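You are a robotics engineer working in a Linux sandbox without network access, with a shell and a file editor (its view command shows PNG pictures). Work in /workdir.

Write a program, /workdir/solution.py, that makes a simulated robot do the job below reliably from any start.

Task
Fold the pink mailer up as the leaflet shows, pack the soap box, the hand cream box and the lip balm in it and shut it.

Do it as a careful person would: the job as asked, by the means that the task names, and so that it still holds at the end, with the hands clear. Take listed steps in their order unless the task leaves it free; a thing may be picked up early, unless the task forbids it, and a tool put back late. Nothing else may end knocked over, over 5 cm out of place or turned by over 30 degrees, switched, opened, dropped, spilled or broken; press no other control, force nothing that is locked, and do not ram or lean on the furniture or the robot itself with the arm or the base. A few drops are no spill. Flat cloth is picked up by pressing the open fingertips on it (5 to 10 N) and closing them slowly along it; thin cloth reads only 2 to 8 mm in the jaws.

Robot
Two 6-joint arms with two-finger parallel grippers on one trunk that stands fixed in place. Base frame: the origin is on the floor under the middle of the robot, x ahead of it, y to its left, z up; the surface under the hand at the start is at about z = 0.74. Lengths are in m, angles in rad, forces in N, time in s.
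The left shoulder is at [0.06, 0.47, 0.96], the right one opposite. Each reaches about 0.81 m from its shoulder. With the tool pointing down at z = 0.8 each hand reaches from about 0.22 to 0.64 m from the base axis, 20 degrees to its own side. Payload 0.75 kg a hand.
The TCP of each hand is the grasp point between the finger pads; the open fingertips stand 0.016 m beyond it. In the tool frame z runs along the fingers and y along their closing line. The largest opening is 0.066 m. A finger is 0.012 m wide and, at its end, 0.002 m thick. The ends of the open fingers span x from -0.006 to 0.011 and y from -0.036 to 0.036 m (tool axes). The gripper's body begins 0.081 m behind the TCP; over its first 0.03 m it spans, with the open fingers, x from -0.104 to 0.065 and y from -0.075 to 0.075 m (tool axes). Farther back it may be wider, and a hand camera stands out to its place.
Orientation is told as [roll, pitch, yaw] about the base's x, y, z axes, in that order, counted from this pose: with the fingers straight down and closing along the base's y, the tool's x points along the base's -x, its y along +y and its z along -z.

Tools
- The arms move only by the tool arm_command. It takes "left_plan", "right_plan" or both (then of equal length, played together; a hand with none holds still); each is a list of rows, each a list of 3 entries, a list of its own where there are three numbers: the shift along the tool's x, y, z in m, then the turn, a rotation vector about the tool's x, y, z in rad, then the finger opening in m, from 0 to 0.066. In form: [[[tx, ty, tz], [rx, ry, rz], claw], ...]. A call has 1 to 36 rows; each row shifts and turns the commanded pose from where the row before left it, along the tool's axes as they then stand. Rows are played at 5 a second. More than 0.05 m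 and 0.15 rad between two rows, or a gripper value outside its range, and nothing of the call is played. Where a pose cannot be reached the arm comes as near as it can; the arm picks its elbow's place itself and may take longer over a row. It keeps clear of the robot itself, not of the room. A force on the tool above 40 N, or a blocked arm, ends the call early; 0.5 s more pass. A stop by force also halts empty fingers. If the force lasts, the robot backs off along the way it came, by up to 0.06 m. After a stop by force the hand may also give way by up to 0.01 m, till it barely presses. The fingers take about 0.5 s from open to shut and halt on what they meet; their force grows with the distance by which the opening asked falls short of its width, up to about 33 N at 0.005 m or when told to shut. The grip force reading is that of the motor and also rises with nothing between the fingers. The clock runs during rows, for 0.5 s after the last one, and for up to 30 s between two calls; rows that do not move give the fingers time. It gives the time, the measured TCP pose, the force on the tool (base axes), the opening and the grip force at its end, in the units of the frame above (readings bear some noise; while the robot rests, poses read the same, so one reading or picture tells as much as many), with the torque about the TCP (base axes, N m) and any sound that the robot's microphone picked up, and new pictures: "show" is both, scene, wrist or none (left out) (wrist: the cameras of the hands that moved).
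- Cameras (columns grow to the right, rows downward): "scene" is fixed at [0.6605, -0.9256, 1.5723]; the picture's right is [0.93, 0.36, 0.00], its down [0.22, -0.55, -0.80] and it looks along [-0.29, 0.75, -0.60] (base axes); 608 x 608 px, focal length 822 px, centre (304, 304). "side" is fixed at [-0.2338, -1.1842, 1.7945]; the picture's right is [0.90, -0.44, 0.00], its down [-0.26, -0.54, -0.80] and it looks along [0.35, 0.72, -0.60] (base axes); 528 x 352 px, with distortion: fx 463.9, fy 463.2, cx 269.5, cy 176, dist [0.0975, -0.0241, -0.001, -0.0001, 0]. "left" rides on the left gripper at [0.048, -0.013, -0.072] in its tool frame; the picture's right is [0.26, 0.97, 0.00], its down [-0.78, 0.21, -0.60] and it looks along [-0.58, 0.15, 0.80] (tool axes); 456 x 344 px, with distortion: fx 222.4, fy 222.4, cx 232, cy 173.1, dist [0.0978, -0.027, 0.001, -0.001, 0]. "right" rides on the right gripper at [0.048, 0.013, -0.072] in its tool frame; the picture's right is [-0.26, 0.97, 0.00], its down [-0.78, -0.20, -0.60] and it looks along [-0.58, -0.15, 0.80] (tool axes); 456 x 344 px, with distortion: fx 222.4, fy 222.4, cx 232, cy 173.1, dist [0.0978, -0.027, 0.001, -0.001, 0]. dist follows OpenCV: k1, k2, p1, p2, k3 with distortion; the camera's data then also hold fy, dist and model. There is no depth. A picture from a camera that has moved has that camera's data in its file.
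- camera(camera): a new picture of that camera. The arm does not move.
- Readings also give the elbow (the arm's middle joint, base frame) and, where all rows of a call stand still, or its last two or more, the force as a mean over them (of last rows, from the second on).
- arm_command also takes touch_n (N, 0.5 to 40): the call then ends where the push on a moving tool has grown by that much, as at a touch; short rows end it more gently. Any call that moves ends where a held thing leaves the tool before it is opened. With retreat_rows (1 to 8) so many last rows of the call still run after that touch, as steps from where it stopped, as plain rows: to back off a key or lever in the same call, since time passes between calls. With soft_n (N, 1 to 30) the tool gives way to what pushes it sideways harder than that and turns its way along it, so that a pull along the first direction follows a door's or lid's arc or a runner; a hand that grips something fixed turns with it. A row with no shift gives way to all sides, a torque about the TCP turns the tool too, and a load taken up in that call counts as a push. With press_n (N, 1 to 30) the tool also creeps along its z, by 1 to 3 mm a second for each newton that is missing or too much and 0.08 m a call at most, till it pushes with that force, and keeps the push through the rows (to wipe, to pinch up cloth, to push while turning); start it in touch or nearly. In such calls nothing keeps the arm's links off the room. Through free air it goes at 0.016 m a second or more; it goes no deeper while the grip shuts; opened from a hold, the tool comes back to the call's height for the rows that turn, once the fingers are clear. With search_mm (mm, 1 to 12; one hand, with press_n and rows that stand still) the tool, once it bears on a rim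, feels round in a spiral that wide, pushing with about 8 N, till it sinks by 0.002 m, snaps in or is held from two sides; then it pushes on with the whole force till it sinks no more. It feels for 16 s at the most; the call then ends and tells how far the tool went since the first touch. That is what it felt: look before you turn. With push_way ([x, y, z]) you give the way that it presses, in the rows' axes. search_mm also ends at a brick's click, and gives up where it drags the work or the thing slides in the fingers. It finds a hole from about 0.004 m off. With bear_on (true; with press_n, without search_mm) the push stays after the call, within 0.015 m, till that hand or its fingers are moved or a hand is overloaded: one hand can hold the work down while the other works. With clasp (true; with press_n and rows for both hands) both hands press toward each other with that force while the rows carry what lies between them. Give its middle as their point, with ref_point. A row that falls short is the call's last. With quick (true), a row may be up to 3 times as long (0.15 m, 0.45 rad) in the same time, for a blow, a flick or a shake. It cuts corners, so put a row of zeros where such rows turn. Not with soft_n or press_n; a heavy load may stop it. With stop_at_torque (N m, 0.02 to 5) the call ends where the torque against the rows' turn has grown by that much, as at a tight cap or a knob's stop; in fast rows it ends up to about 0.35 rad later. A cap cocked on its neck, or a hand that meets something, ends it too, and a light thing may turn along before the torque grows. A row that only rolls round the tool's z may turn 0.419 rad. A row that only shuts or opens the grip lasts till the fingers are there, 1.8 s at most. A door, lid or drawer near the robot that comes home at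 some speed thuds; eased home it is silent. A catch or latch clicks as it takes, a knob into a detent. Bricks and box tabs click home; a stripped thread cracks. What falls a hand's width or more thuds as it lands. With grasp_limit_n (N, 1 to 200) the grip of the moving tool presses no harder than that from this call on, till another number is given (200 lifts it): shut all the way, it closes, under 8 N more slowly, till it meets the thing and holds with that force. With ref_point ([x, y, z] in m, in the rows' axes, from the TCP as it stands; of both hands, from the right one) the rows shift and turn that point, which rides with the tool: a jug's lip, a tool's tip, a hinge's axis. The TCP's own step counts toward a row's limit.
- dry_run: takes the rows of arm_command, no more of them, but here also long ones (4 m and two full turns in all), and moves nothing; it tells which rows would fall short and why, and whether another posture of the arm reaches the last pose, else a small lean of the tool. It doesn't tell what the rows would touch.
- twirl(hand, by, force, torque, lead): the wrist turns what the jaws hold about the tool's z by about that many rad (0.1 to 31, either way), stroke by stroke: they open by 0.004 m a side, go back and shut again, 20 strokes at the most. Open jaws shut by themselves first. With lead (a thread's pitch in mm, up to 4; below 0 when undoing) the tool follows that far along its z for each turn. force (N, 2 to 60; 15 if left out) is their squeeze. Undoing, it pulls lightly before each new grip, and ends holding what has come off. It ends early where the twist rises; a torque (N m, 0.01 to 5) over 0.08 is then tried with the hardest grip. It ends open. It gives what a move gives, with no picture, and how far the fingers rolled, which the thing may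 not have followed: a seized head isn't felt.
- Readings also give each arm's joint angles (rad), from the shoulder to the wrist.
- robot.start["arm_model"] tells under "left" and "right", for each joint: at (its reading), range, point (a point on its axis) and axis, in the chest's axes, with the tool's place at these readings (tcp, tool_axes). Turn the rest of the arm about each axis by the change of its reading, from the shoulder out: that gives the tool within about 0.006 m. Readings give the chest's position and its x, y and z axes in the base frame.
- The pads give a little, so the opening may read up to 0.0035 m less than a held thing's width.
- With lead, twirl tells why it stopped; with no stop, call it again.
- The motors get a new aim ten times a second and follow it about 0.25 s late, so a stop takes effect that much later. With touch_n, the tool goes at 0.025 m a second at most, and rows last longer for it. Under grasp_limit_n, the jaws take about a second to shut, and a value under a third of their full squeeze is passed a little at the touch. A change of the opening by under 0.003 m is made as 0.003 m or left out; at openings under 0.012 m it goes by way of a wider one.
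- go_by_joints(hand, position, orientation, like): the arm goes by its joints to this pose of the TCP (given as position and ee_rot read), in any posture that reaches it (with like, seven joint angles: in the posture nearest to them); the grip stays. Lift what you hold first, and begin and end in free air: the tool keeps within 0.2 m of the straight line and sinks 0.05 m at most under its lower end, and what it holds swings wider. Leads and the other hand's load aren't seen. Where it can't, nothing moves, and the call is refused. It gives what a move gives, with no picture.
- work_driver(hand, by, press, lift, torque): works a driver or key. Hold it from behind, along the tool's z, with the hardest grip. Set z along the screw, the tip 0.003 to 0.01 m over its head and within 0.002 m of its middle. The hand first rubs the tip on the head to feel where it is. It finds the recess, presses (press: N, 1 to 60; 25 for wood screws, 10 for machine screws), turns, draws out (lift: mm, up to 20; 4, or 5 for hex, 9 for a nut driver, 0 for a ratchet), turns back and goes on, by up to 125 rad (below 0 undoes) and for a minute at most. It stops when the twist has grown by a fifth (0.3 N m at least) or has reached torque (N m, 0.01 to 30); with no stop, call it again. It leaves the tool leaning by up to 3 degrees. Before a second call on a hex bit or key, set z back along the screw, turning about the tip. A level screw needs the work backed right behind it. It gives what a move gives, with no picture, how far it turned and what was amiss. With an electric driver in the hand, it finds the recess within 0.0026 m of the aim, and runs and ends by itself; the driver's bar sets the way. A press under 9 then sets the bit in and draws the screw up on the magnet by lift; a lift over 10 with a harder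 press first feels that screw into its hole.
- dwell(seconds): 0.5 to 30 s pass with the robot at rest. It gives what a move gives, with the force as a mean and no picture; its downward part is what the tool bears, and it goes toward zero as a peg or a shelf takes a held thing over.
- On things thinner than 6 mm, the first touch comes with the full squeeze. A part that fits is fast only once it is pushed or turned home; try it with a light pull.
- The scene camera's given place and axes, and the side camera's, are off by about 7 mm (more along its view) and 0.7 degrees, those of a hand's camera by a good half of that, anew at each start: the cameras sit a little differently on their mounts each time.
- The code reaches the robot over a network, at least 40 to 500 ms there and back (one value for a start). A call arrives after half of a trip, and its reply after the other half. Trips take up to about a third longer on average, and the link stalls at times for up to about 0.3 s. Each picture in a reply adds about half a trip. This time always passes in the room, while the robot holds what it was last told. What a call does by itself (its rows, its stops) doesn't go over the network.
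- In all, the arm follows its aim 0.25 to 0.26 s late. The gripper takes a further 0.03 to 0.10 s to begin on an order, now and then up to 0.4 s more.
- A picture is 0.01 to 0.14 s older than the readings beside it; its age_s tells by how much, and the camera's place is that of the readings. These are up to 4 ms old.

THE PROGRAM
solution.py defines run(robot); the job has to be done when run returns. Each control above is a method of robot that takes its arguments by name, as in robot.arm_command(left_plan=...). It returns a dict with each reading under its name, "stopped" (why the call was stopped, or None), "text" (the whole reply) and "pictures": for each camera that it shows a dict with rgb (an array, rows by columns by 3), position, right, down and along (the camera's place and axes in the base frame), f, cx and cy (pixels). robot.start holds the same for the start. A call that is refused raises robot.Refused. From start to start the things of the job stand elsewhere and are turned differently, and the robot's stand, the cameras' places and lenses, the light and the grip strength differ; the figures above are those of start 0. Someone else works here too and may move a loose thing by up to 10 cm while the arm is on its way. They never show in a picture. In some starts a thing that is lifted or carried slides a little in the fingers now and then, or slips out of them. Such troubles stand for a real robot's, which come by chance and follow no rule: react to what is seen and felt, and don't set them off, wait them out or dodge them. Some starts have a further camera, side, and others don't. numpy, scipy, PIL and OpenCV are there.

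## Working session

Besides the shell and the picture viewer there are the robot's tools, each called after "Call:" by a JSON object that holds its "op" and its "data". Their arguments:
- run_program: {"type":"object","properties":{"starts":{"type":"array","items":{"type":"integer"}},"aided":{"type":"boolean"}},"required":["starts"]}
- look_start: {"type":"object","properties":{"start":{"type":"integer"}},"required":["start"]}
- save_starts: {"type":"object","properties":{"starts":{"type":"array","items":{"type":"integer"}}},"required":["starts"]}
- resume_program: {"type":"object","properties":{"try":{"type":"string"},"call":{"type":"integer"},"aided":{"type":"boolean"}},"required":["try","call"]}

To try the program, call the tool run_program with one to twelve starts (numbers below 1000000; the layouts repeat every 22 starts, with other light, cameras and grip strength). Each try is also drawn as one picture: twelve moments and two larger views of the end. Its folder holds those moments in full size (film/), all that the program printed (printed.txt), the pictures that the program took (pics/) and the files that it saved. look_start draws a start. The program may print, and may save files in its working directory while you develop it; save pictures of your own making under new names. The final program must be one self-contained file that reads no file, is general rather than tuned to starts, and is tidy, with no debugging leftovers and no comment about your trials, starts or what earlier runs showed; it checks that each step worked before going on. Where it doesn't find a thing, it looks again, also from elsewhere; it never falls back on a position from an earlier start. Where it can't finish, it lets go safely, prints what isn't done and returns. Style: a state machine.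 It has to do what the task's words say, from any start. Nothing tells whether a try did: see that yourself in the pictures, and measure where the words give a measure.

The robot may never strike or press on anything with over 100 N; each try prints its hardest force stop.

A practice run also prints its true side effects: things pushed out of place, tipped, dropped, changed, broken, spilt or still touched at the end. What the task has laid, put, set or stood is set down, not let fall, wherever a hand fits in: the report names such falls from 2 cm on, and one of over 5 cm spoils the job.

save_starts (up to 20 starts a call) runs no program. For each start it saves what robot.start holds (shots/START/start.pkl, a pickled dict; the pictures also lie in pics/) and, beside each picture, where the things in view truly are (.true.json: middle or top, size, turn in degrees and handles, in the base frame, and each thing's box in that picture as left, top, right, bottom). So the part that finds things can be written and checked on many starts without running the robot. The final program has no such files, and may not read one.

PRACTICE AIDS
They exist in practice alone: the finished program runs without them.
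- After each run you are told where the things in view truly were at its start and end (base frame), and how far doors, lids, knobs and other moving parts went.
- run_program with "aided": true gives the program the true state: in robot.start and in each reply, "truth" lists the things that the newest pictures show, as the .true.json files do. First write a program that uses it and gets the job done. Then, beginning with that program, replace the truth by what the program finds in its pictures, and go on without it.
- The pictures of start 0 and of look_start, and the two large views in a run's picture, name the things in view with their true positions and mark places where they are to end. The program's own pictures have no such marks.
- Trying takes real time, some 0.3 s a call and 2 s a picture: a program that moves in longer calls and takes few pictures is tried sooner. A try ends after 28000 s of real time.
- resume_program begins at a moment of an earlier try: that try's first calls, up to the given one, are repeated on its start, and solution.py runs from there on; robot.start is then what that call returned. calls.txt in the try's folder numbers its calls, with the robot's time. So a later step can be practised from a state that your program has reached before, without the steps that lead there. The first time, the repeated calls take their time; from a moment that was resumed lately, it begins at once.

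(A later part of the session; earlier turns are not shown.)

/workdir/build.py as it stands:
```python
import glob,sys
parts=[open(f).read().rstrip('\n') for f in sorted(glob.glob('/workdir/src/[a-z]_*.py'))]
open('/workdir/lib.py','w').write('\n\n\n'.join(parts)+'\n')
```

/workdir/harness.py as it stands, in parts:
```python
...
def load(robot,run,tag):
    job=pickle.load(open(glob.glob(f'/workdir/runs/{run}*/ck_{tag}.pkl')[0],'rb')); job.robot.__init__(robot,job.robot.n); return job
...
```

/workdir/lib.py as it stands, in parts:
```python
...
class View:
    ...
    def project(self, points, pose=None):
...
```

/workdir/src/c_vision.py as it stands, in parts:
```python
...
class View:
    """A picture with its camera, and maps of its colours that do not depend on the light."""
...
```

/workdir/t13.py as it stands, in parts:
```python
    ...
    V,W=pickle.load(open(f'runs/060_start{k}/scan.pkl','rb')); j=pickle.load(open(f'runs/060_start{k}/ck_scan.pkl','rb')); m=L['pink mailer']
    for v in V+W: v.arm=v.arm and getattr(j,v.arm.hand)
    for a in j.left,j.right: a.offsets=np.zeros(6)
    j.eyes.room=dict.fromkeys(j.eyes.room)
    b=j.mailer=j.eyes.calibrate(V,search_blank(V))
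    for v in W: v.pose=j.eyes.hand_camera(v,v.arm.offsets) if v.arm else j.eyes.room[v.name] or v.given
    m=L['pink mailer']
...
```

```bash
cd /workdir && sed -n 1,330p src/f_job.py
```

```text
# ---------------------------------------------------------------- the job

# Where each item comes down in the box and where it is slid to (u, v); the cream pushes the soap aside to make room.
PLACES = {'soap box': [(4, -37)], 'hand cream box': [(1, 11), (4, -11)], 'lip balm': [(2, 39)]}


def leaning(pitch):
    """The tool's axes with its camera toward +x, its fingers closing along y and its wrist pitched back by so many degrees."""
    return tool_axes(ry(-pitch) @ (0, 0, 1), (0, -1, 0))


class Job:
    def __init__(self, robot):
        self.robot = robot
        self.hands = Hands(robot)
        self.eyes = Eyes(robot, self.hands)
        self.left, self.right = self.hands.left, self.hands.right
        self.mailer, self.items, self.clutter = None, {}, np.zeros((0, 3))

    def at(self, place, wrist, closing, gap=OPEN, finger=0, push=(0, 0, 0)):
        """An aim told in the mailer's frame (mm)."""
        return Aim(self.mailer.point(*place), self.mailer.axes @ tool_axes(wrist, closing), gap, finger,
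                   self.mailer.axes @ push)

    def parked(self, arm):
        return Aim(vec(0.32, 0.3 * arm.side, 0.98), DOWN, OPEN)

    def survey(self):
        self.mailer = search_blank([View(picture) for picture in self.robot.start['pictures'].values()])
        self.hands.play({arm: [self.parked(arm)] for arm in (self.left, self.right)})
        views = self.eyes.from_room()
        x, y = self.mailer.x, self.mailer.y
        for arm in (self.left, self.right):
            s = arm.side
            for (u, v, w), wrist, closing in (((30, 150, 170), (0.4, 0.1, 1), (0, 1, 0)),
                                              ((-20, 90, 130), (0.1, 0.6, 1), (0, 1, 0)),
                                              ((0, 90, 150), (-0.3, 0.1, 1), (s, 0, 0)),
                                              ((60, 170, 170), (0.1, 0.2, 1), (s, 0, 0))):
                axes = tool_axes(vec(1, s, 1) * wrist, closing)
                self.hands.travel(arm, Aim(vec(x, y, TABLE) + vec(u, s * v, w) / 1000, axes, OPEN))
                views.append(self.eyes.from_hand(arm))
            self.hands.travel(arm, self.parked(arm))
        self.mailer = self.eyes.calibrate(views, self.mailer)
        return views

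    def on(self, panel, folds, place, wrist, closing, gap, finger=0, push=(0, 0, 0)):
        """An aim that rides on a panel: told on the flat blank, from the card's middle plane (mm)."""
        R, t = self.mailer.folded(folds).frames()[panel]
        return Aim(R @ place / 1000 + t, R @ tool_axes(wrist, closing), gap, finger, R @ push)

    def bear(self, arm, push):
        """Aims at where the fingertip has got to, so that it exerts just the given force (mailer's axes)."""
        self.hands.go(arm, arm.aim._replace(point=arm.where(arm.aim.finger).point, push=self.mailer.axes @ push))

    def insist(self, arm, ways):
        """Leads the aim on, along those of the mailer's axes that are marked, until the hand has got to where it was sent."""
        goal = arm.aim.tcp
        for _ in range(4):
            miss = self.mailer.axes @ ((goal - arm.where().tcp) @ self.mailer.axes * ways)
            log('   insist', miss * 1000, arm.force)
            if np.linalg.norm(miss) < 0.003 or np.linalg.norm(arm.force) > 22:
                break
            self.hands.go(arm, arm.aim.shifted(miss * min(0.8, 0.008 / np.linalg.norm(miss))), step=0.004)

    def land(self, arm, aim, force):
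        """Lowers a fingertip onto the surface at the aim and presses on it."""
        self.hands.travel(arm, aim.shifted(vec(0, 0, 0.008)), step=0.02)
        self.hands.settle(arm, 0.002)
        for depth in np.arange(0.001, 0.014, 0.002):
            self.hands.go(arm, aim.shifted(vec(0, 0, -depth)), step=0.004)
            if arm.lag()[2] < -0.0032:
                break
        log('   land', depth * 1000, arm.lag() * 1000, arm.force)
        self.bear(arm, (0, 0, -force))

    def hold(self, arm, u, v, wrist, closing, force, brace=(0, 0)):
        aim = self.at((u, v, CARD), wrist, closing, 0)
        self.hands.travel(arm, arm.aim.shifted(vec(0, 0, 0.04)), aim.shifted(vec(0, 0, 0.05)))
        self.land(arm, aim, force)
        if any(brace):
            self.hands.go(arm, arm.aim._replace(push=self.mailer.axes @ vec(*brace, -force)))

    def let_go(self, arm, height=0.04):
        self.hands.go(arm, arm.aim._replace(push=vec(0, 0, 0)), arm.aim._replace(push=vec(0, 0, 0)).shifted(vec(0, 0, height)), step=0.015)

    def lift_edge(self, arm, edge, inward, width, closing, angle, lean=(0, 0, 0), force=11):
        """Lifts a flat flap by the friction of a fingertip on its edge, so that its crease keeps it off the table."""
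        inward, up = vec(*inward, 0), vec(0, 0, 1)
        finger = -int(np.sign(np.dot(closing, inward)))
        wrist = up - 0.33 * inward + lean
        start = self.at(vec(*edge, 0.5) - 8 * inward, wrist, closing, OPEN, finger)
        self.hands.travel(arm, start.shifted(vec(0, 0, 0.05)))
        self.land(arm, start, 6)
        st(self, 'landed', arm)
        height = self.mailer.local(arm.aim.point)[2]
        self.hands.go(arm, *[self.at(vec(*edge, height) + depth * inward, wrist, closing, OPEN, finger, push * inward - 6 * up)
                             for depth, push in ((0, 2), (2, force / 2 + 1), (2, force + 1))], step=0.003, rest=1)
        st(self, 'at edge', arm)
        hinge = self.mailer.local(arm.where(finger).point) + width * inward
        self.hands.go(arm, *[self.at(hinge + width * (up * np.sin(a) - inward * np.cos(a)) + 5 * up, wrist, closing, OPEN, finger,
                                     force * inward * np.cos(a / 1.3)) for a in np.radians(np.linspace(0, angle, 8))], step=0.005)
        st(self, 'lifted', arm)
        truth(self, (arm.hand,))
        away = arm.where(finger).shifted(self.mailer.axes @ (0.01 * up - 0.012 * inward))
        self.hands.go(arm, away, away.shifted(self.mailer.axes @ (-0.03 * inward)), step=0.015)

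    def viewpoint(self, arm, target, toward_camera, distance):
        """The aim at which a hand's camera looks at the target, with the fingers hanging below it."""
        along = -unit(toward_camera)
        down = unit(vec(0, 0, -1) + along * along[2])
        position, axes = self.eyes.in_tool[arm]
        tool = np.column_stack([np.cross(-down, along), -down, along]) @ axes.T
        tcp = target - along * distance - tool @ position
        return Aim(tcp + tool @ vec(0.004, 0, 0.016), tool, OPEN)

    def look(self, arms=(), slack=0.01, **folds):
        views = self.eyes.from_room() + [self.eyes.from_hand(arm) for arm in arms]
        self.mailer, fit = self.eyes.track(views, self.mailer, slack, {name.replace('_', ' '): spread for name, spread in folds.items()})
        seen(self, fit, views)
        return fit

    def on_wing(self, state, grip, gap, push=(0, 0, 0), off=0):
        (back, lid, wing), (place, slant, finger) = state, grip
        aim = self.on('left wing', {'back': back, 'lid': lid, 'left wing': wing}, (place, 98, -1.5 - off), (slant, 1, 0),
                      (0, 0, -finger), gap, finger)
        return aim._replace(push=self.mailer.axes @ push)

    def lift_wing(self):
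        L, R = self.left, self.right
        self.hold(R, 150, -50, (-0.35, -0.45, 1), (1, -0.8, 0), 24)
        self.lift_edge(L, (184, 140.5), (0, -1), 53, (0, 1, 0), 50)
        self.mailer = self.mailer.folded({'left wing': 24})
        self.let_go(R)
        self.look([L], 0.003, left_wing=(0, 50))

    def pinch_wing(self, grip, angle):
        L, folds, (place, slant, _) = self.left, self.mailer.folds, grip
        state = folds['back'], folds['lid'], angle
        under = self.on_wing(state, grip, OPEN, off=2)
        outside = under._replace(point=self.on('left wing', {'left wing': 0}, (place + 25 * slant, 152, 3), (0, 1, 0), (0, 0, 1), 0).point)
        if folds['back'] > 20:
            outside = outside.shifted(self.mailer.frames()['lid'][0] @ vec(0, 0, -0.012))
        self.hands.travel(L, outside.shifted(vec(0, 0.02, 0.05)), outside)
        self.hands.settle(L, 0.002)
        self.hands.go(L, under, step=0.01)
        self.hands.go(L, *[self.on_wing(state, grip, gap, off=4) for gap in (0.05, 0.035, 0.02, 0.014)])
        self.hands.settle(L, 0.002)
        st(self, 'ready', L)
        self.hands.go(L, self.on_wing(state, grip, 0), rest=3)
        st(self, 'pinched', L)
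        self.grip = grip

    def bend_wing(self, *states, step=0.01):
        self.hands.go(self.left, *[self.on_wing(state[:3], self.grip, 0, (-state[3], 0, -state[4])) for state in states], step=step)
        self.mailer = self.mailer.folded(dict(zip(('back', 'lid', 'left wing'), states[-1])))
        st(self, f'{states[-1]}', self.left)
        truth(self, ('scene', 'right'))

    def carry(self, x, y, yaw):
        start, aims = self.mailer, []
        state = [start.folds[name] for name in ('back', 'lid', 'left wing')]
        for share in np.linspace(0, 1, 6)[1:]:
            self.mailer = start.moved(*(vec(x - start.x, y - start.y, yaw - start.yaw) * share))
            aims.append(self.on_wing(state, self.grip, 0).shifted(vec(0, 0, 0.004)))
        self.hands.go(self.left, *aims, step=0.012)
        truth(self)

    def drop_wing(self):
        L = self.left
        self.hands.go(L, L.aim.told_by(0)._replace(gap=0.03), rest=2)
        self.hands.go(L, L.aim.shifted(-0.075 * L.aim.axes[:, 2]))

    def raise_back(self):
        L, R = self.left, self.right
        self.hold(R, -10, -125, (-0.1, -0.45, 1), (0, 1, 0), 24)
        self.pinch_wing((172, 0.2, 1), 58)
        self.bend_wing((15, 0, 50, 0, 0), (30, 3, 42, 0, 0), (45, 6, 30, 0, 1), (60, 8, 22, 0, 3), (75, 8, 10, 0, 4), (88, 8, 0, 0, 5))
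        self.hands.wait(3)
        self.bend_wing((75, 5, 5, 0, 3), (60, 2, 10, 0, 0), (45, 0, 10, 0, 0))
        self.let_go(R, 0.08)
        self.carry(0.395, 0, 0)
        self.drop_wing()
        self.look_around(0.02, back=(10, 70), lid=(-10, 10), left_wing=(0, 30))

    def fold_back(self):
        L, R = self.left, self.right
        self.hold(R, -35, 10, (-0.8, -0.15, 1), (-0.87, 0.5, 0), 24)
        self.pinch_wing((145, 0.7, -1), 25)
        self.bend_wing((60, -5, 20, 1, 0), (75, -12, 15, 2, 2), (90, -18, 10, 3, 4), (105, -22, 5, 3, 6), (118, -24, 0, 2, 9))
        held = R.aim._replace(push=vec(0, 0, 0))
        way_out = [held.shifted(self.mailer.axes @ shift) for shift in (vec(-0.015, -0.01, 0.025), vec(-0.05, -0.03, 0.05))]
        self.hands.go(R, held, *way_out)
        self.bend_wing((130, -24, 0, 1, 9), (145, -24, 0, 1, 9))
        self.hands.wait(15)
        self.bend_wing((130, -24, 0, 1, 9), (116, -24, 0, 2, 9))
        self.hands.go(R, way_out[0])
        self.land(R, held, 24)
        self.bend_wing((105, -22, 0, 2, 5), (92, -14, 5, 1, 1), (81, -4, 10, 0, 0))
        self.hands.go(R, held, *way_out)

    def look_from(self, arm, slack, **folds):
        self.hands.travel(arm, self.viewpoint(arm, self.mailer.point(20, 60 * arm.side, 30), self.mailer.axes @ (-0.3, arm.side, 1.1), 0.28))
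        return self.look([arm], slack, **folds)

    def look_around(self, slack, **folds):
        for arm in self.left, self.right:
            self.hands.travel(arm, self.viewpoint(arm, self.mailer.point(20, 0, 30), self.mailer.axes @ (-0.3, arm.side, 1.1), 0.33))
        return self.look([self.left, self.right], slack, **folds)

    def against(self, panel, folds, place, wrist, closing, gap, finger=0, force=0, off=0):
        """An aim with a fingertip on a panel's outer face (place on the flat blank, mm), which pushes square to it."""
        R, t = self.mailer.folded(folds).frames()[panel]
        return Aim(R @ vec(*place, -CARD / 2 - off) / 1000 + t, self.mailer.axes @ tool_axes(wrist, closing), gap, finger, R[:, 2] * force)

    def front_aim(self, angle, force):
        lean = np.interp(angle, (30, 60, 100, 142), (0.42, 0.33, 0.33, 0.55))
        edge = angle < 72
        aim = self.against('front', {'front': angle}, (-119 if edge else -106, 80), (-lean, -0.15, 1), (-1, 0, 0),
                           np.interp(angle, (20, 70), (OPEN, 0.032)), 1, force)
        return aim.shifted(aim.axes[:, 2] * 0.014 * edge)

    def rocked(self, aim, angle):
        pivot, rock = self.mailer.point(HALF_DEPTH, 0, 0), turn(self.mailer.axes[:, 1] * np.radians(angle))
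        return aim._replace(point=pivot + rock @ (aim.point - pivot), axes=rock @ aim.axes)

    def prop_front(self):
        L, R = self.left, self.right
        level = L.aim.shifted(vec(0, 0, 0.001))
        self.hands.go(L, self.rocked(level, 20), step=0.005)
        truth(self)
        prop = self.at((-111, 80, 1), (-0.42, -0.15, 1), (-1, 0, 0), OPEN, 1)
        outside = prop.shifted(self.mailer.axes @ vec(-0.016, 0, 0.006))
        self.hands.travel(R, outside.shifted(vec(0, 0, 0.07)), outside)
        self.hands.settle(R, 0.002)
        self.hands.go(R, prop.shifted(vec(0, 0, 0.003)), prop._replace(push=vec(0, 0, -5)), step=0.004)
        self.bear(R, (0, 0, -6))
        st(self, 'prop', R)
        self.hands.go(L, self.rocked(level, 9), step=0.004)
        truth(self)
        self.drop_wing()
        truth(self)

    def sweep_front(self, *steps):
        L, R = self.left, self.right
        aims = [self.front_aim(a, f) for a, f in steps]
        self.hands.play({R: aims, L: [L.aim._replace(push=vec(*-0.6 * aim.push[:2], -22)) for aim in aims]}, step=0.008)
        st(self, f'front {steps[-1]}', R)
        truth(self)

    def fold_front(self):
        L, R = self.left, self.right
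        self.hold(L, -5, 150, (-0.06, 0.54, 1), (0, 1, 0), 22)
        truth(self)
        self.sweep_front((14, 5), (30, 6), (45, 6))
        self.sweep_front((60, 6), (75, 6), (90, 7), (108, 8))
        self.sweep_front((120, 8), (132, 9), (142, 10))
        self.hands.wait(15)
        self.sweep_front((130, 7), (115, 4), (100, 2), (85, 0), (74, 0))
        self.mailer = self.mailer.folded({'front': 82})
        self.let_go(R, 0.06)
        self.let_go(L, 0.06)
        self.look_around(0.01, front=(0, 100), back=(70, 90), lid=(-20, 10), left_wing=(0, 30))

    def hold_base(self, arm, force=20):
        self.hold(arm, 3, 50 * arm.side, (-0.25, 0.07 * arm.side, 1), (0, -1, 0), force)

    def hold_front(self, arm, force=20):
        """Takes the front wall between the whole length of the fingers, with their tips pressed on the base."""
        def aim(gap, height):
            return self.on('front', {'front': 88.5}, (-HALF_DEPTH - height, 35 * arm.side, 0), (-1, 0.15 * arm.side, 0), (0, 0, arm.side), gap)

        self.hands.travel(arm, arm.aim.shifted(vec(0, 0, 0.04)), aim(0.04, 100))
        self.hands.travel(arm, aim(0.04, 50), aim(0.022, 25))
        self.land(arm, aim(0.014, 1.5), 2)
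        self.hands.go(arm, arm.aim._replace(gap=0), rest=3)
        self.bear(arm, (0, 0, -force))
        st(self, 'front held', arm)

    def leave_front(self, arm):
        free = arm.aim._replace(push=vec(0, 0, 0))
        self.hands.go(arm, free, free._replace(gap=0.025), rest=2)
        self.hands.go(arm, arm.aim.shifted(-0.1 * arm.aim.axes[:, 2]))

    def leave_base(self, arm):
        free = arm.aim._replace(push=vec(0, 0, 0))
        self.hands.go(arm, free, *[free.shifted(self.mailer.axes @ vec(u, v * arm.side, w) / 1000)
                                   for u, v, w in ((-6, 10, 30), (-12, 26, 62), (-18, 60, 90))], step=0.015)

    def fold_ear(self, arm, wall):
        s, name, back = arm.side, f'{arm.hand} {wall} ear', wall == 'back'
        start, standing = self.mailer.folds[name], self.mailer.folds[wall]

        def aim(angle, force=0, off=4):
            guide = np.interp(angle, (start, 100), (standing, 82)) if back else 88
            wrist = (-0.38 if back else np.interp(angle, (20, 110), (-0.35, 0.05)), 0.95 * s, 1)
            return self.against(name, {name: angle, wall: guide}, (76 if back else -72, (129 if back else 133) * s), wrist,
                                (-0.77 * s, -0.64, 0), 0, 0, force, off)

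        behind = aim(start, off=18 if back else 12)
        way_in = [(-60, 15, 80), (-40, 28, 15), (0, 28, 10)] if back else [(20, 0, 80), (-10, 0, 60)]
        self.hands.travel(arm, *[behind.shifted(self.mailer.axes @ vec(u, v * s, w) / 1000) for u, v, w in way_in], behind)
        self.hands.settle(arm, 0.002)
        st(self, 'behind', arm)
        for angles in np.linspace(start, 70, 7), np.linspace(82, 140, 6):
            self.hands.go(arm, *[aim(angle, np.interp(angle, (start, start + 20, 140), (0, 2.5, 4))) for angle in angles], step=0.007)
            st(self, 'folded', arm)
            truth(self, ('scene', arm.hand))
        self.hands.wait(12)
        self.hands.go(arm, *[aim(angle, force) for angle, force in ((120, 2), (100, 1), (80, 0), (62, 0))], step=0.007)
        self.mailer = self.mailer.folded({name: 82})
        self.hands.go(arm, arm.aim.shifted(self.mailer.axes @ vec(-0.01, 0.02 * s, 0.05)))
        truth(self, ('scene', arm.hand))

    def fold_ears(self, arm):
        holder = self.hands.other(arm)
        self.hold_front(holder)
        self.look_from(arm, 0.006, back=(60, 85))
        self.fold_ear(arm, 'back')
        self.fold_ear(arm, 'front')
        self.hands.travel(arm, arm.aim.shifted(vec(0, 0, 0.08)))
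        self.leave_front(holder)
        s = arm.hand
        self.look_around(0.01, front=(65, 95), back=(65, 90), **{f'{s}_front_ear': (0, 110), f'{s}_back_ear': (0, 110)})

    def lift_flap(self, arm):
        s, holder = arm.side, self.hands.other(arm)
        self.hold_base(holder, 22)
        self.look_from(arm, 0.006)
        for _ in range(3):
            self.lift_edge(arm, (0, 228.5 * s), (0, -s), 130, (0, 1, 0), 45)
```

```bash
cd /workdir && sed -n 331,540p src/f_job.py
```

```text
            self.look([arm], 0.003, **{f'{arm.hand}_outer': (0, 45)})
            if self.mailer.folds[f'{arm.hand} outer'] > 9:
                break
        self.hands.travel(arm, self.parked(arm))
        self.leave_base(holder)

    def wall_aim(self, arm, outer, roll, force):
        """The inner fingertip against the side flap, as that is raised and then bent over by the angle roll."""
        s, hand = arm.side, arm.hand
        folds = {f'{hand} outer': outer, f'{hand} top': 0.82 * roll, f'{hand} inner': 0.18 * roll}
        stage = outer + roll
        wrist = (np.interp(stage, (100, 145), (0.05, -0.55)), s * np.interp(stage, (20, 70, 110, 165), (0.5, 0.42, 0.3, 0.03)), 1)
        edge, depth = roll < 15, np.interp(outer, (30, 80), (0.014, 0.038))
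        aim = self.against(f'{hand} inner', folds, (0, s * (229 if edge else 196)), wrist, (0, 1, 0),
                           0.048 if roll > 50 else 0, -s, force, np.interp(roll, (0, 90), (2, 0)))
        return aim.shifted(aim.axes @ vec(0, (0.38 * depth - 0.001) * s, depth) * edge)

    def astride(self, arm, outside, height, gap, inward, down):
        """The fingers to both sides of a side wall, told by the outer fingertip."""
        s = arm.side
        return self.at((2, s * outside, height), (-0.53, 0, 1), (0, 1, 0), gap, s, (0, -s * inward, -down))

    def right_back_wall(self, arm):
        s, name, start = arm.side, f'{arm.hand} back ear', self.mailer.folds['back']

        def aim(angle, gap, push=(0, 0, 0)):
            return self.on(name, {'back': angle, name: 86}, (93, 130 * s, 0), (1, 0.72 * s, 0), (0, 0, -s), gap)._replace(push=self.mailer.axes @ push)

        around = aim(start, 0.036)
        self.hands.travel(arm, around.shifted(-0.06 * around.axes[:, 2]))
        self.hands.settle(arm, 0.002)
        self.hands.go(arm, around, step=0.012)
        self.hands.go(arm, aim(start, 0), rest=3)
        st(self, 'ear pinched', arm)
        self.hands.go(arm, *[aim(angle, 0, push) for angle, push in ((start + 4, (-2, 0, -6)), (90, (-2, 0, -10)))], step=0.003)
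        self.mailer = self.mailer.folded({'back': 90})
        st(self, 'upright', arm)
        truth(self, ('scene', arm.hand))

    def withdraw(self, arm, gap, distance):
        """Lets go, and backs out along the fingers."""
        free = arm.where()._replace(gap=arm.aim.gap)
        self.hands.go(arm, free, free._replace(gap=gap), rest=2)
        self.hands.go(arm, arm.aim.shifted(-distance * arm.aim.axes[:, 2]))

    def roll_wall(self, arm):
        s, holder, hand = arm.side, self.hands.other(arm), arm.hand
        self.hold_base(holder, 22)
        self.look_from(arm, 0.006, **{f'{hand}_outer': (5, 45)})
        start = self.mailer.folds[f'{hand} outer']
        outside = self.wall_aim(arm, start, 0, 0).shifted(self.mailer.axes @ vec(0, 0.012 * s, -0.003))
        self.hands.travel(arm, outside.shifted(vec(0, 0, 0.04)), outside)
        self.hands.settle(arm, 0.002)
        for steps in ([(angle, 0, 2) for angle in np.linspace(start, 90, 7)], [(89, roll, 5) for roll in (15, 30, 45, 60, 75)]):
            self.hands.go(arm, *[self.wall_aim(arm, *step) for step in steps], step=0.008)
            wlog(self, 'raised', arm)
        first = self.mailer.folds[f'{holder.hand} outer'] < 45
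        self.leave_base(holder)
        if first:
            self.right_back_wall(holder)
        else:
            self.press_wall(holder, 0, 15)
        for steps in (((115, 74, 0.048, 0, 6), (114, 56, 0.044, -2, 6)),
                      ((105, 54, 0.034, 0, 7), (100, 52, 0.024, 3, 8), (100, 44, 0.021, 3, 6))):
            self.hands.go(arm, *[self.astride(arm, *step) for step in steps], step=0.003)
            wlog(self, 'rolled', arm)
        self.hands.wait(12)
        self.hands.go(arm, self.astride(arm, 100, 28, 0.026, 2, 3), self.astride(arm, 100, 14, 0.03, 1, 2), step=0.005)
        self.insist(arm, (1, 0, 1))
        wlog(self, 'low', arm)
        clicks = self.hands.clicks
        shut = self.astride(arm, 100, 14, 0.01, 0, 2).told_by(0)._replace(gap=0)
        self.hands.go(arm, shut, rest=4, grasp_limit_n=19)
        wlog(self, 'shut', arm)
        self.hands.go(arm, shut.shifted(vec(0, 0, -0.009))._replace(push=vec(0, 0, -20)), step=0.002)
        wlog(self, 'slid', arm)
        self.mailer = self.mailer.moved(*self.mailer.axes[:2, 1] * (self.mailer.local(arm.where().point)[1] - 94.8 * s) / 1000, 0)
        self.withdraw(arm, 0.02, 0.085)
        self.mailer = self.mailer.folded({f'{hand} {name}': 90 for name in ('outer', 'top', 'inner', 'front ear', 'back ear')} | {'front': 88, 'back': 91})
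        if self.hands.clicks > clicks:
            self.press_wall(arm, 0, 19)
        wlog(self, 'pressed', arm)
        self.withdraw(arm, 0, 0.06)
        self.withdraw(holder, 0.03 if first else 0, 0.07)
        self.look_around(0.01, lid=(-15, 5))
        return self.hands.clicks - clicks

    def press_wall(self, arm, u, force):
        aim = self.at((u, 92.5 * arm.side, 66), (-0.55, 0.15 * arm.side, 1), (0, 1, 0), 0)
        self.hands.travel(arm, aim.shifted(vec(0, 0, 0.025)))
        self.land(arm, aim, force)

    # ------------------------------------------------------------ the things to pack

    def scan(self):
        """Looks over the table to both sides of the mailer."""
        views = {arm: [] for arm in (self.left, self.right)}
        for x, y in (-0.55, 0), (-0.1, -0.55), (0.05, 0.5):
            aims = {arm: self.viewpoint(arm, vec(0.42, 0.33 * arm.side, TABLE), (x, y * arm.side, 1), 0.37) for arm in views}
            self.hands.travel_both(aims)
            for arm in views:
                views[arm].append(self.eyes.from_hand(arm))
        self.hands.travel_both({arm: self.parked(arm) for arm in views})
        return views[self.left] + views[self.right] + self.eyes.from_room()

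    def obstacles(self, but):
        things = [self.mailer] + [item for name, item in self.items.items() if name != but]
        platform = [(0.18, y, z) for y in np.arange(-0.6, 0.6, 0.02) for z in (0.79, 0.81, 0.83)]
        points = np.vstack([self.clutter, platform] + [rim_points(thing)[::3] for thing in things] + [face_points(self.mailer)])
        return points[points[:, 2] > TABLE + 0.008]

    def hand_for(self, item):
        return self.left if item.centre[1] > 0 else self.right

    def grasp_of(self, item, packing):
        """The best way to take the item from above, or None; for packing, only a way that also fits into the box."""
        arm, obstacles, ways = self.hand_for(item), self.obstacles(item.name), []
        headings = range(0, 360, 20) if item.round else (0, 180, 10, -10, 170, 190)
        for heading, pitch, roll, offset in product(headings, (15, 23, 7, 31, -3, -15, -27), (0, 6, -6, 13, -13), (0, 0.015, -0.015)):
            if not (packing and (pitch < -5 or abs(roll) > 6) or offset and (packing or item.round)):
                skew = 0 if item.round else abs((heading + 90) % 180 - 90)
                ways.append((abs(pitch - 15) / 10 + abs(roll) / 5 + skew / 9 + abs(offset) / 0.012, heading, pitch, roll, offset))
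        for margin in 0.02, 0.01:
            for _, heading, pitch, roll, offset in sorted(ways):
                gap = min(item.width + 0.022, OPEN)
                point = item.centre * (1, 1, 0) + item.axes[:, 0] * offset + (0, 0, TABLE + 0.0045 + gap / 2 * np.radians(abs(roll)))
                aim = Aim(point, rz(item.yaw + heading) @ rx(roll) @ leaning(pitch), gap)
                if aim.clearance(obstacles) > margin and arm.reaches(aim) and arm.reaches(aim.shifted(vec(0, 0, 0.085))):
                    return aim
        return None

    def way_to(self, arm, goal, obstacles, rises):
        """The lowest of the clear ways up, across and down to the goal."""
        start, ways = arm.aim._replace(push=vec(0, 0, 0)), []
        turning_place = vec(0.33, 0.27 * arm.side, 0)
        for rise, detour in product(rises, (False, True)):
            height = max(start.point[2], goal.point[2], TABLE + rise)
            stops = [start] + [start._replace(point=turning_place), goal._replace(point=turning_place)] * detour + [goal]
            aims = arm.route([aim._replace(point=vec(*aim.point[:2], height)) for aim in stops] + [goal])
            room = min(a.toward(b, share).clearance(obstacles) for a, b in zip(aims[:-2], aims[1:]) for share in (0.25, 0.5, 0.75, 1))
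            ways.append((room, aims))
            if room > 0.02:
                break
        log('   way', len(ways), round(max(w[0] for w in ways) * 1000))
        return max(ways, key=lambda way: way[0])[1]

    def pick(self, name, packing):
        """Takes an item; gives how it lies in the hand (its centre and axes in the frame of the hand's aim), or None."""
        item, obstacles = self.items[name], self.obstacles(name)
        arm, grasp = self.hand_for(item), self.grasp_of(item, packing)
        over = grasp.shifted(vec(0, 0, 0.06))
        self.hands.travel(arm, *self.way_to(arm, over, obstacles, (0.1, 0.17, 0.25)))
        found = fit_item(self.eyes.from_hand(arm), item, [0.01, 0.01, 0.002, 0.01, 0.01, 0.15])
        if found is None:
            return None
        twist = rz(found.yaw - item.yaw)
        grasp = grasp._replace(point=vec(*(found.centre + twist @ (grasp.point - item.centre))[:2], grasp.point[2]), axes=twist @ grasp.axes)
        self.items[name] = item = Item.lying(name, *found.centre[:2], found.yaw)
        self.hands.travel(arm, grasp.shifted(vec(0, 0, 0.022)), step=0.02)
        self.hands.settle(arm, 0.002)
        self.hands.go(arm, grasp, step=0.01)
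        self.hands.go(arm, grasp._replace(gap=0), grasp_limit_n=8)
        st(self, f'gripped {self.hands.reply[arm.hand + "_grasp_force"]}', arm)
        hand = arm.where()
        held = item._replace(centre=(item.centre - hand.point) @ hand.axes * (1, 0, 1), axes=hand.axes.T @ item.axes)
        self.hands.go(arm, arm.aim.shifted(vec(0, 0, 0.03)), step=0.01, holding=True)
        return held

    def look_at_load(self, arm, held):
        """Measures anew how an item lies in the hand."""
        view = self.eyes.from_hand(arm)
        hand = arm.where()
        found = fit_item(view, held._replace(centre=hand.point + hand.axes @ held.centre, axes=hand.axes @ held.axes),
                         [0.005, 0.005 if held.round else 0.002, 0.002, 0.03, 0.1, 0.08])
        return found and held._replace(centre=(found.centre - hand.point) @ hand.axes, axes=hand.axes.T @ found.axes)

    def pack(self, name):
        arm = self.hand_for(self.items[name])
        held = self.pick(name, True)
        ready = self.at((0, PLACES[name][0][1], 95), (0, 0, 1), (0, -1, 0), 0)._replace(axes=self.mailer.axes @ leaning(15))
        self.hands.travel(arm, *self.way_to(arm, ready, self.obstacles(name), (0.095, 0.17, 0.25)), step=0.025, holding=True)
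        held = self.look_at_load(arm, held) or held
        self.look([arm], 0.004)
        skew = 0 if held.round else (held._replace(axes=leaning(15) @ held.axes).yaw + 90) % 180 - 90
        axes = self.mailer.axes @ rz(-skew) @ leaning(15)

        def aim(u, v, rise):
            return Aim(self.mailer.point(u, v, CARD + rise + SHAPES[name].half[2] * 1000) - axes @ held.centre, axes, 0)

        first, last = PLACES[name][0], PLACES[name][-1]
        self.hands.travel(arm, aim(*first, 70), holding=True)
        self.hands.settle(arm, 0.002)
        self.hands.go(arm, aim(*first, 25), step=0.012, holding=True)
        self.hands.settle(arm, 0.002)
        st(self, 'in box', arm)
        if first != last:
            self.hands.go(arm, aim(*first, 4), aim(*last, 4), step=0.006, holding=True)
            self.insist(arm, (1, 1, 0))
        self.hands.go(arm, arm.aim.shifted(vec(0, 0, aim(*last, -1).point[2] - arm.aim.point[2]))._replace(push=vec(0, 0, -2)), step=0.006)
        st(self, 'set down', arm)
        self.withdraw(arm, arm.gap + 0.009, 0.1)
        self.items[name] = Item.lying(name, *self.mailer.point(*last, 0)[:2], self.mailer.yaw, CARD / 1000)
        self.hands.travel(arm, *self.way_to(arm, self.parked(arm), self.obstacles(name), (0.1, 0.25)))
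```

```bash
cd /workdir && python - <<'E'
s=open('t13.py').read()
s=s.replace("    for v in V+W: v.arm=v.arm and getattr(j,v.arm.hand)\n","""    for v in V+W:
        v.arm=v.arm and getattr(j,v.arm.hand)
        n=View(dict(rgb=v.rgb,right=[1,0,0],down=[0,1,0],along=[0,0,1],position=[0,0,0],f=1,cx=0,cy=0))
        for a in('bright','dark','bare','coloured','tints'): setattr(v,a,getattr(n,a))
""")
open('t13.py','w').write(s)
E
python build.py && rm -f v/a.png && time python t13.py
```

```text
0.59    mount 0.87 [-1.9  2.  -2.   0.5  0.  -0.1] [ 0.2  0.2 -0.1 -0.1 -0.1  0.1  0.1 -0.1]
   mount 0.71 [-1.2 -6.1  5.5 -0.2  0.   0.1] [ 0.7 -0.   0.   0.5 -0.1 -0.  -0.2 -0.4]
2: M 8 0 0
0.46 0.00/0 0.00/0 0.00/0 0.99/67 1.02/41 1.02/42 [ 5.5 -0. ]
0.57 0.00/0 0.00/0 0.00/0 0.98/53 0.34/28 0.91/89 [ 5.  -0.5]
0.7 0.83/20 0.79/19 1.15/23 0.00/0 0.00/0 0.00/0 [6.  0.5]
0.77    mount 0.97 [-1.   3.4  1.9  0.2  0.1  0. ] [-0.4  0.5  0.6 -0.5  0.4 -0.2 -0.5  0.5]
   mount 0.86 [-1.3 -3.   5.7 -0.6  0.1  0.5] [ 0.3 -0.3  0.2  0.3  0.   0.  -0.1  0.3]
3: M -0 -1 -0
0.53 0.00/0 0.00/0 0.00/0 0.61/41 1.07/29 1.02/54 [ 0.5 -2. ]
0.75 0.00/0 0.00/0 0.00/0 1.00/63 1.00/30 0.85/11 [ 0.  -5.5]
0.7 0.64/18 0.66/19 0.64/18 0.00/0 0.00/0 0.00/0 [ 2.5 -1.5]
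0.77    mount 0.72 [-1.5 -6.1 -0.8  0.9  0.  -0.6] [-0.4  0.3  0.3  0.1  0.1 -0.2  0.1 -0.4]
   mount 0.72 [ 1.3  2.1 -3.5 -0.4 -0.   0.3] [ 0.4 -0.7 -0.2  0.2 -0.4  0.9 -0.  -0.5]
7: M -1 -0 -1
0.65 0.00/0 0.00/0 0.00/0 0.88/56 1.03/32 0.92/45 [-0.5  2.5]
0.33 0.00/0 0.00/0 0.61/11 1.03/40 0.27/22 1.00/66 [1.  3.5]
0.47 0.07/2 0.00/0 0.00/0 0.00/0 0.00/0 0.00/0 None
0.75    mount 0.86 [-0.5  0.1 -0.2  0.5  0.  -0.1] [-0.6  0.5  0.2  0.2  0.8 -0.7 -0.4  0.1]
   mount 0.69 [ 4.5 -0.9 -0.4 -0.4  0.1  0.2] [ 0.4 -0.5 -0.  -0.6 -0.3  0.7 -0.3  0.1]
8: M -2 0 -1
0.62 0.00/0 0.00/0 0.00/0 0.66/42 1.10/32 1.03/34 [-3.  2.]
0.54 0.00/0 0.00/0 0.00/0 1.00/68 0.40/32 0.91/89 [-3.   1.5]
0.67 0.76/22 1.06/19 0.74/17 0.00/0 0.00/0 0.00/0 [1. 1.]
0.72    mount 0.8 [-4.5  2.6  6.3  0.3 -0.1  0.1] [ 0.2  0.4  0.5 -0.5  0.   0.5 -0.2  0.3]
   mount 0.94 [-0.4 -2.4 -1.4 -0.4  0.1  0.4] [ 0.7 -1.  -0.2  0.5  0.1  0.1 -0.3  0.4]
10: M -2 -2 -0
0.55 0.00/0 0.00/0 0.00/0 1.00/74 1.04/58 0.82/55 [-4.  -1.5]
0.8 0.00/0 0.00/0 0.00/0 0.97/62 1.00/20 1.00/15 [-3.  -3.5]
0.68 0.55/16 0.00/0 1.00/9 0.00/0 0.00/0 0.00/0 None
0.65    mount 0.89 [-5.5  2.7  4.3  0.4  0.  -0. ] [-0.5  0.9  0.1 -0.2  0.8 -0.5  0.1  0.4]
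   mount 0.86 [ 6.2  2.3 -4.9 -0.7  0.1  0.4] [-0.1 -0.3 -0.2 -0.   0.1  0.1 -0.3 -0.2]
20: M -2 2 0
0.63 0.00/0 0.00/0 0.00/0 1.00/51 0.95/53 0.82/55 [-4.   4.5]
0.74 0.00/0 0.00/0 0.00/0 1.00/62 1.00/51 0.98/62 [-5.5  0.5]
0.44 0.76/16 0.00/0 0.80/8 0.00/0 0.00/0 0.00/0 0.42 0.00/0 0.00/0 0.00/0 0.21/5 0.00/0 0.00/0 None
real	0m11.886s
user	0m11.532s
sys	0m0.593s
```

```bash
cd /workdir && cat > exp.py <<'E'
import pickle,json,glob,numpy as np,lib,harness
from lib import *
rows=[]
for k in (7,10,20):
    L={}
    for f in glob.glob(f'shots/{k}/**/*.true.json',recursive=True):
        T=json.load(open(f)); L.update({t['name']:t for t in (T if isinstance(T,list) else T.get('things',T))})
    j,W=pickle.load(open(f'v/job{k}.pkl','rb')); c=np.array(L['lip balm']['centre']); print(k,c)
    r=[]
    for v in W[:3]+W[6:7]:
        p=v.project(c[None])[0].astype(int); P=lambda a:np.pad(a,((60,60),(60,60),(0,0)))[max(p[1]+20,0):max(p[1]+20,0)+80,max(p[0]+20,0):max(p[0]+20,0)+80]
        a=P(v.rgb[:,:,::-1]); b=P(np.dstack([np.uint8(v.tints['lip balm']*255)]*2+[np.uint8(v.dark*255)]))
        r+=[cv2.resize(a,(160,160)),cv2.resize(b,(160,160))]
    rows.append(np.hstack(r))
cv2.imwrite('v/b.png',np.vstack(rows))
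E
rm -f v/b.png; python exp.py
```

```text
7 [0.5 0.2 0.7]
10 [0.6 0.2 0.7]
20 [0.3 0.4 0.7]
```

View /workdir/v/b.png

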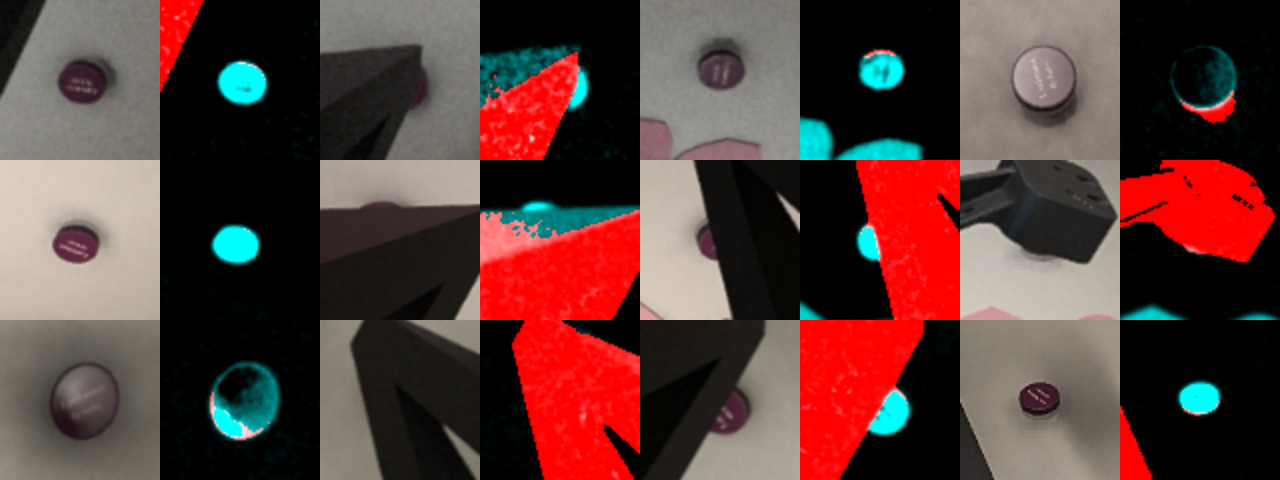

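View /workdir/v/a.png

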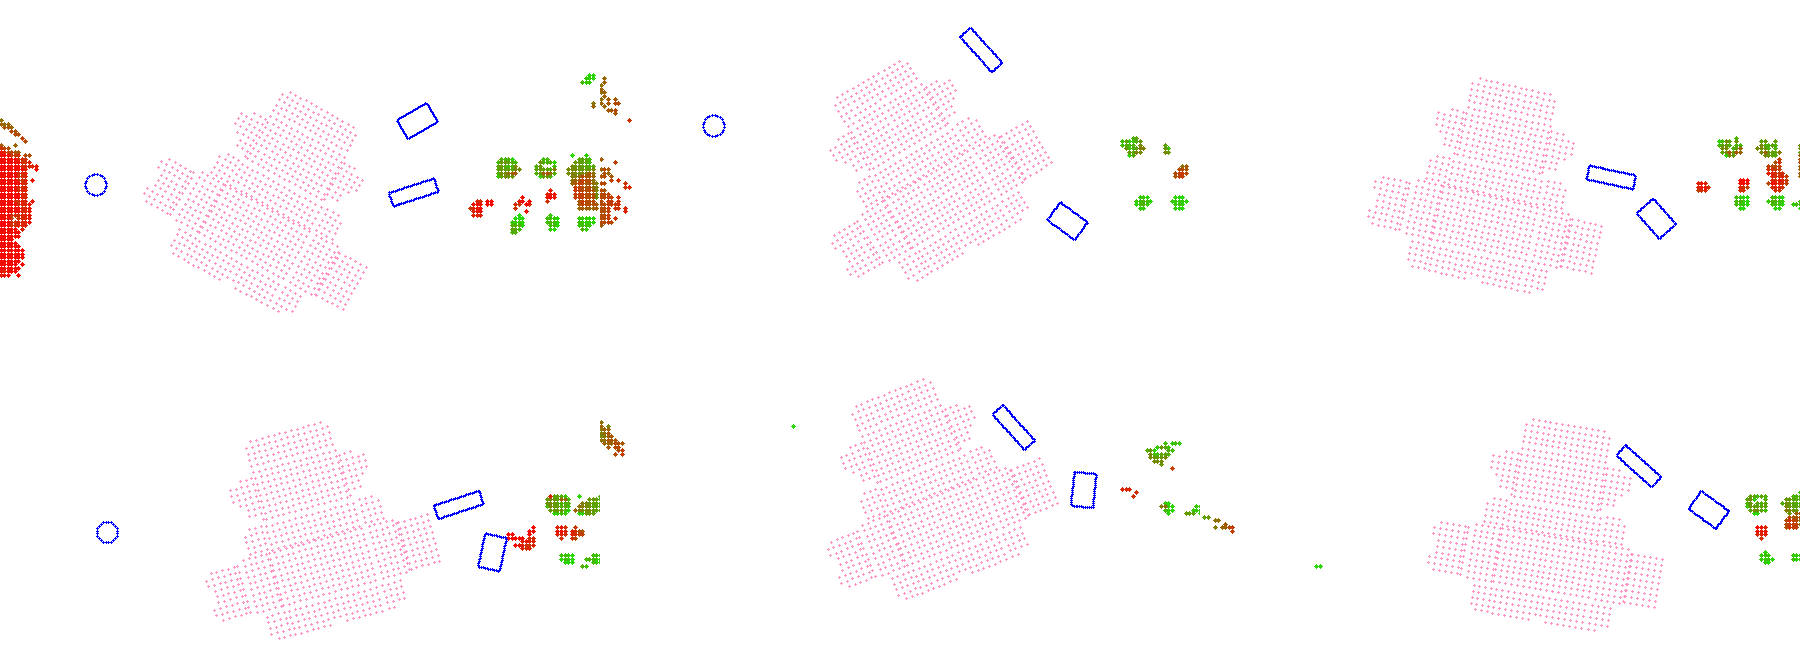

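```bash
cd /workdir && cat > exp.py <<'E'
import pickle,json,glob,numpy as np,lib,harness
from lib import *
rows=[]
for k,sl in ((3,slice(3,7)),(10,slice(3,7)),(2,slice(0,3))):
    j,W=pickle.load(open(f'v/job{k}.pkl','rb'))
    r=[]
    for v in (W[sl]+W[6:7])[:4]:
        a=v.rgb[:,:,::-1].copy()
        for m,c in((v.coloured,(0,255,0)),(v.bare,(255,0,0))):
            e=cv2.morphologyEx(np.uint8(m),cv2.MORPH_GRADIENT,np.ones((2,2)))>0; a[e]=c
        r.append(cv2.resize(a,(400,300),interpolation=cv2.INTER_AREA))
    rows.append(np.hstack(r))
cv2.imwrite('v/b.png',np.vstack(rows))
E
rm -f v/b.png; python exp.py
```

```text
(no output)
```

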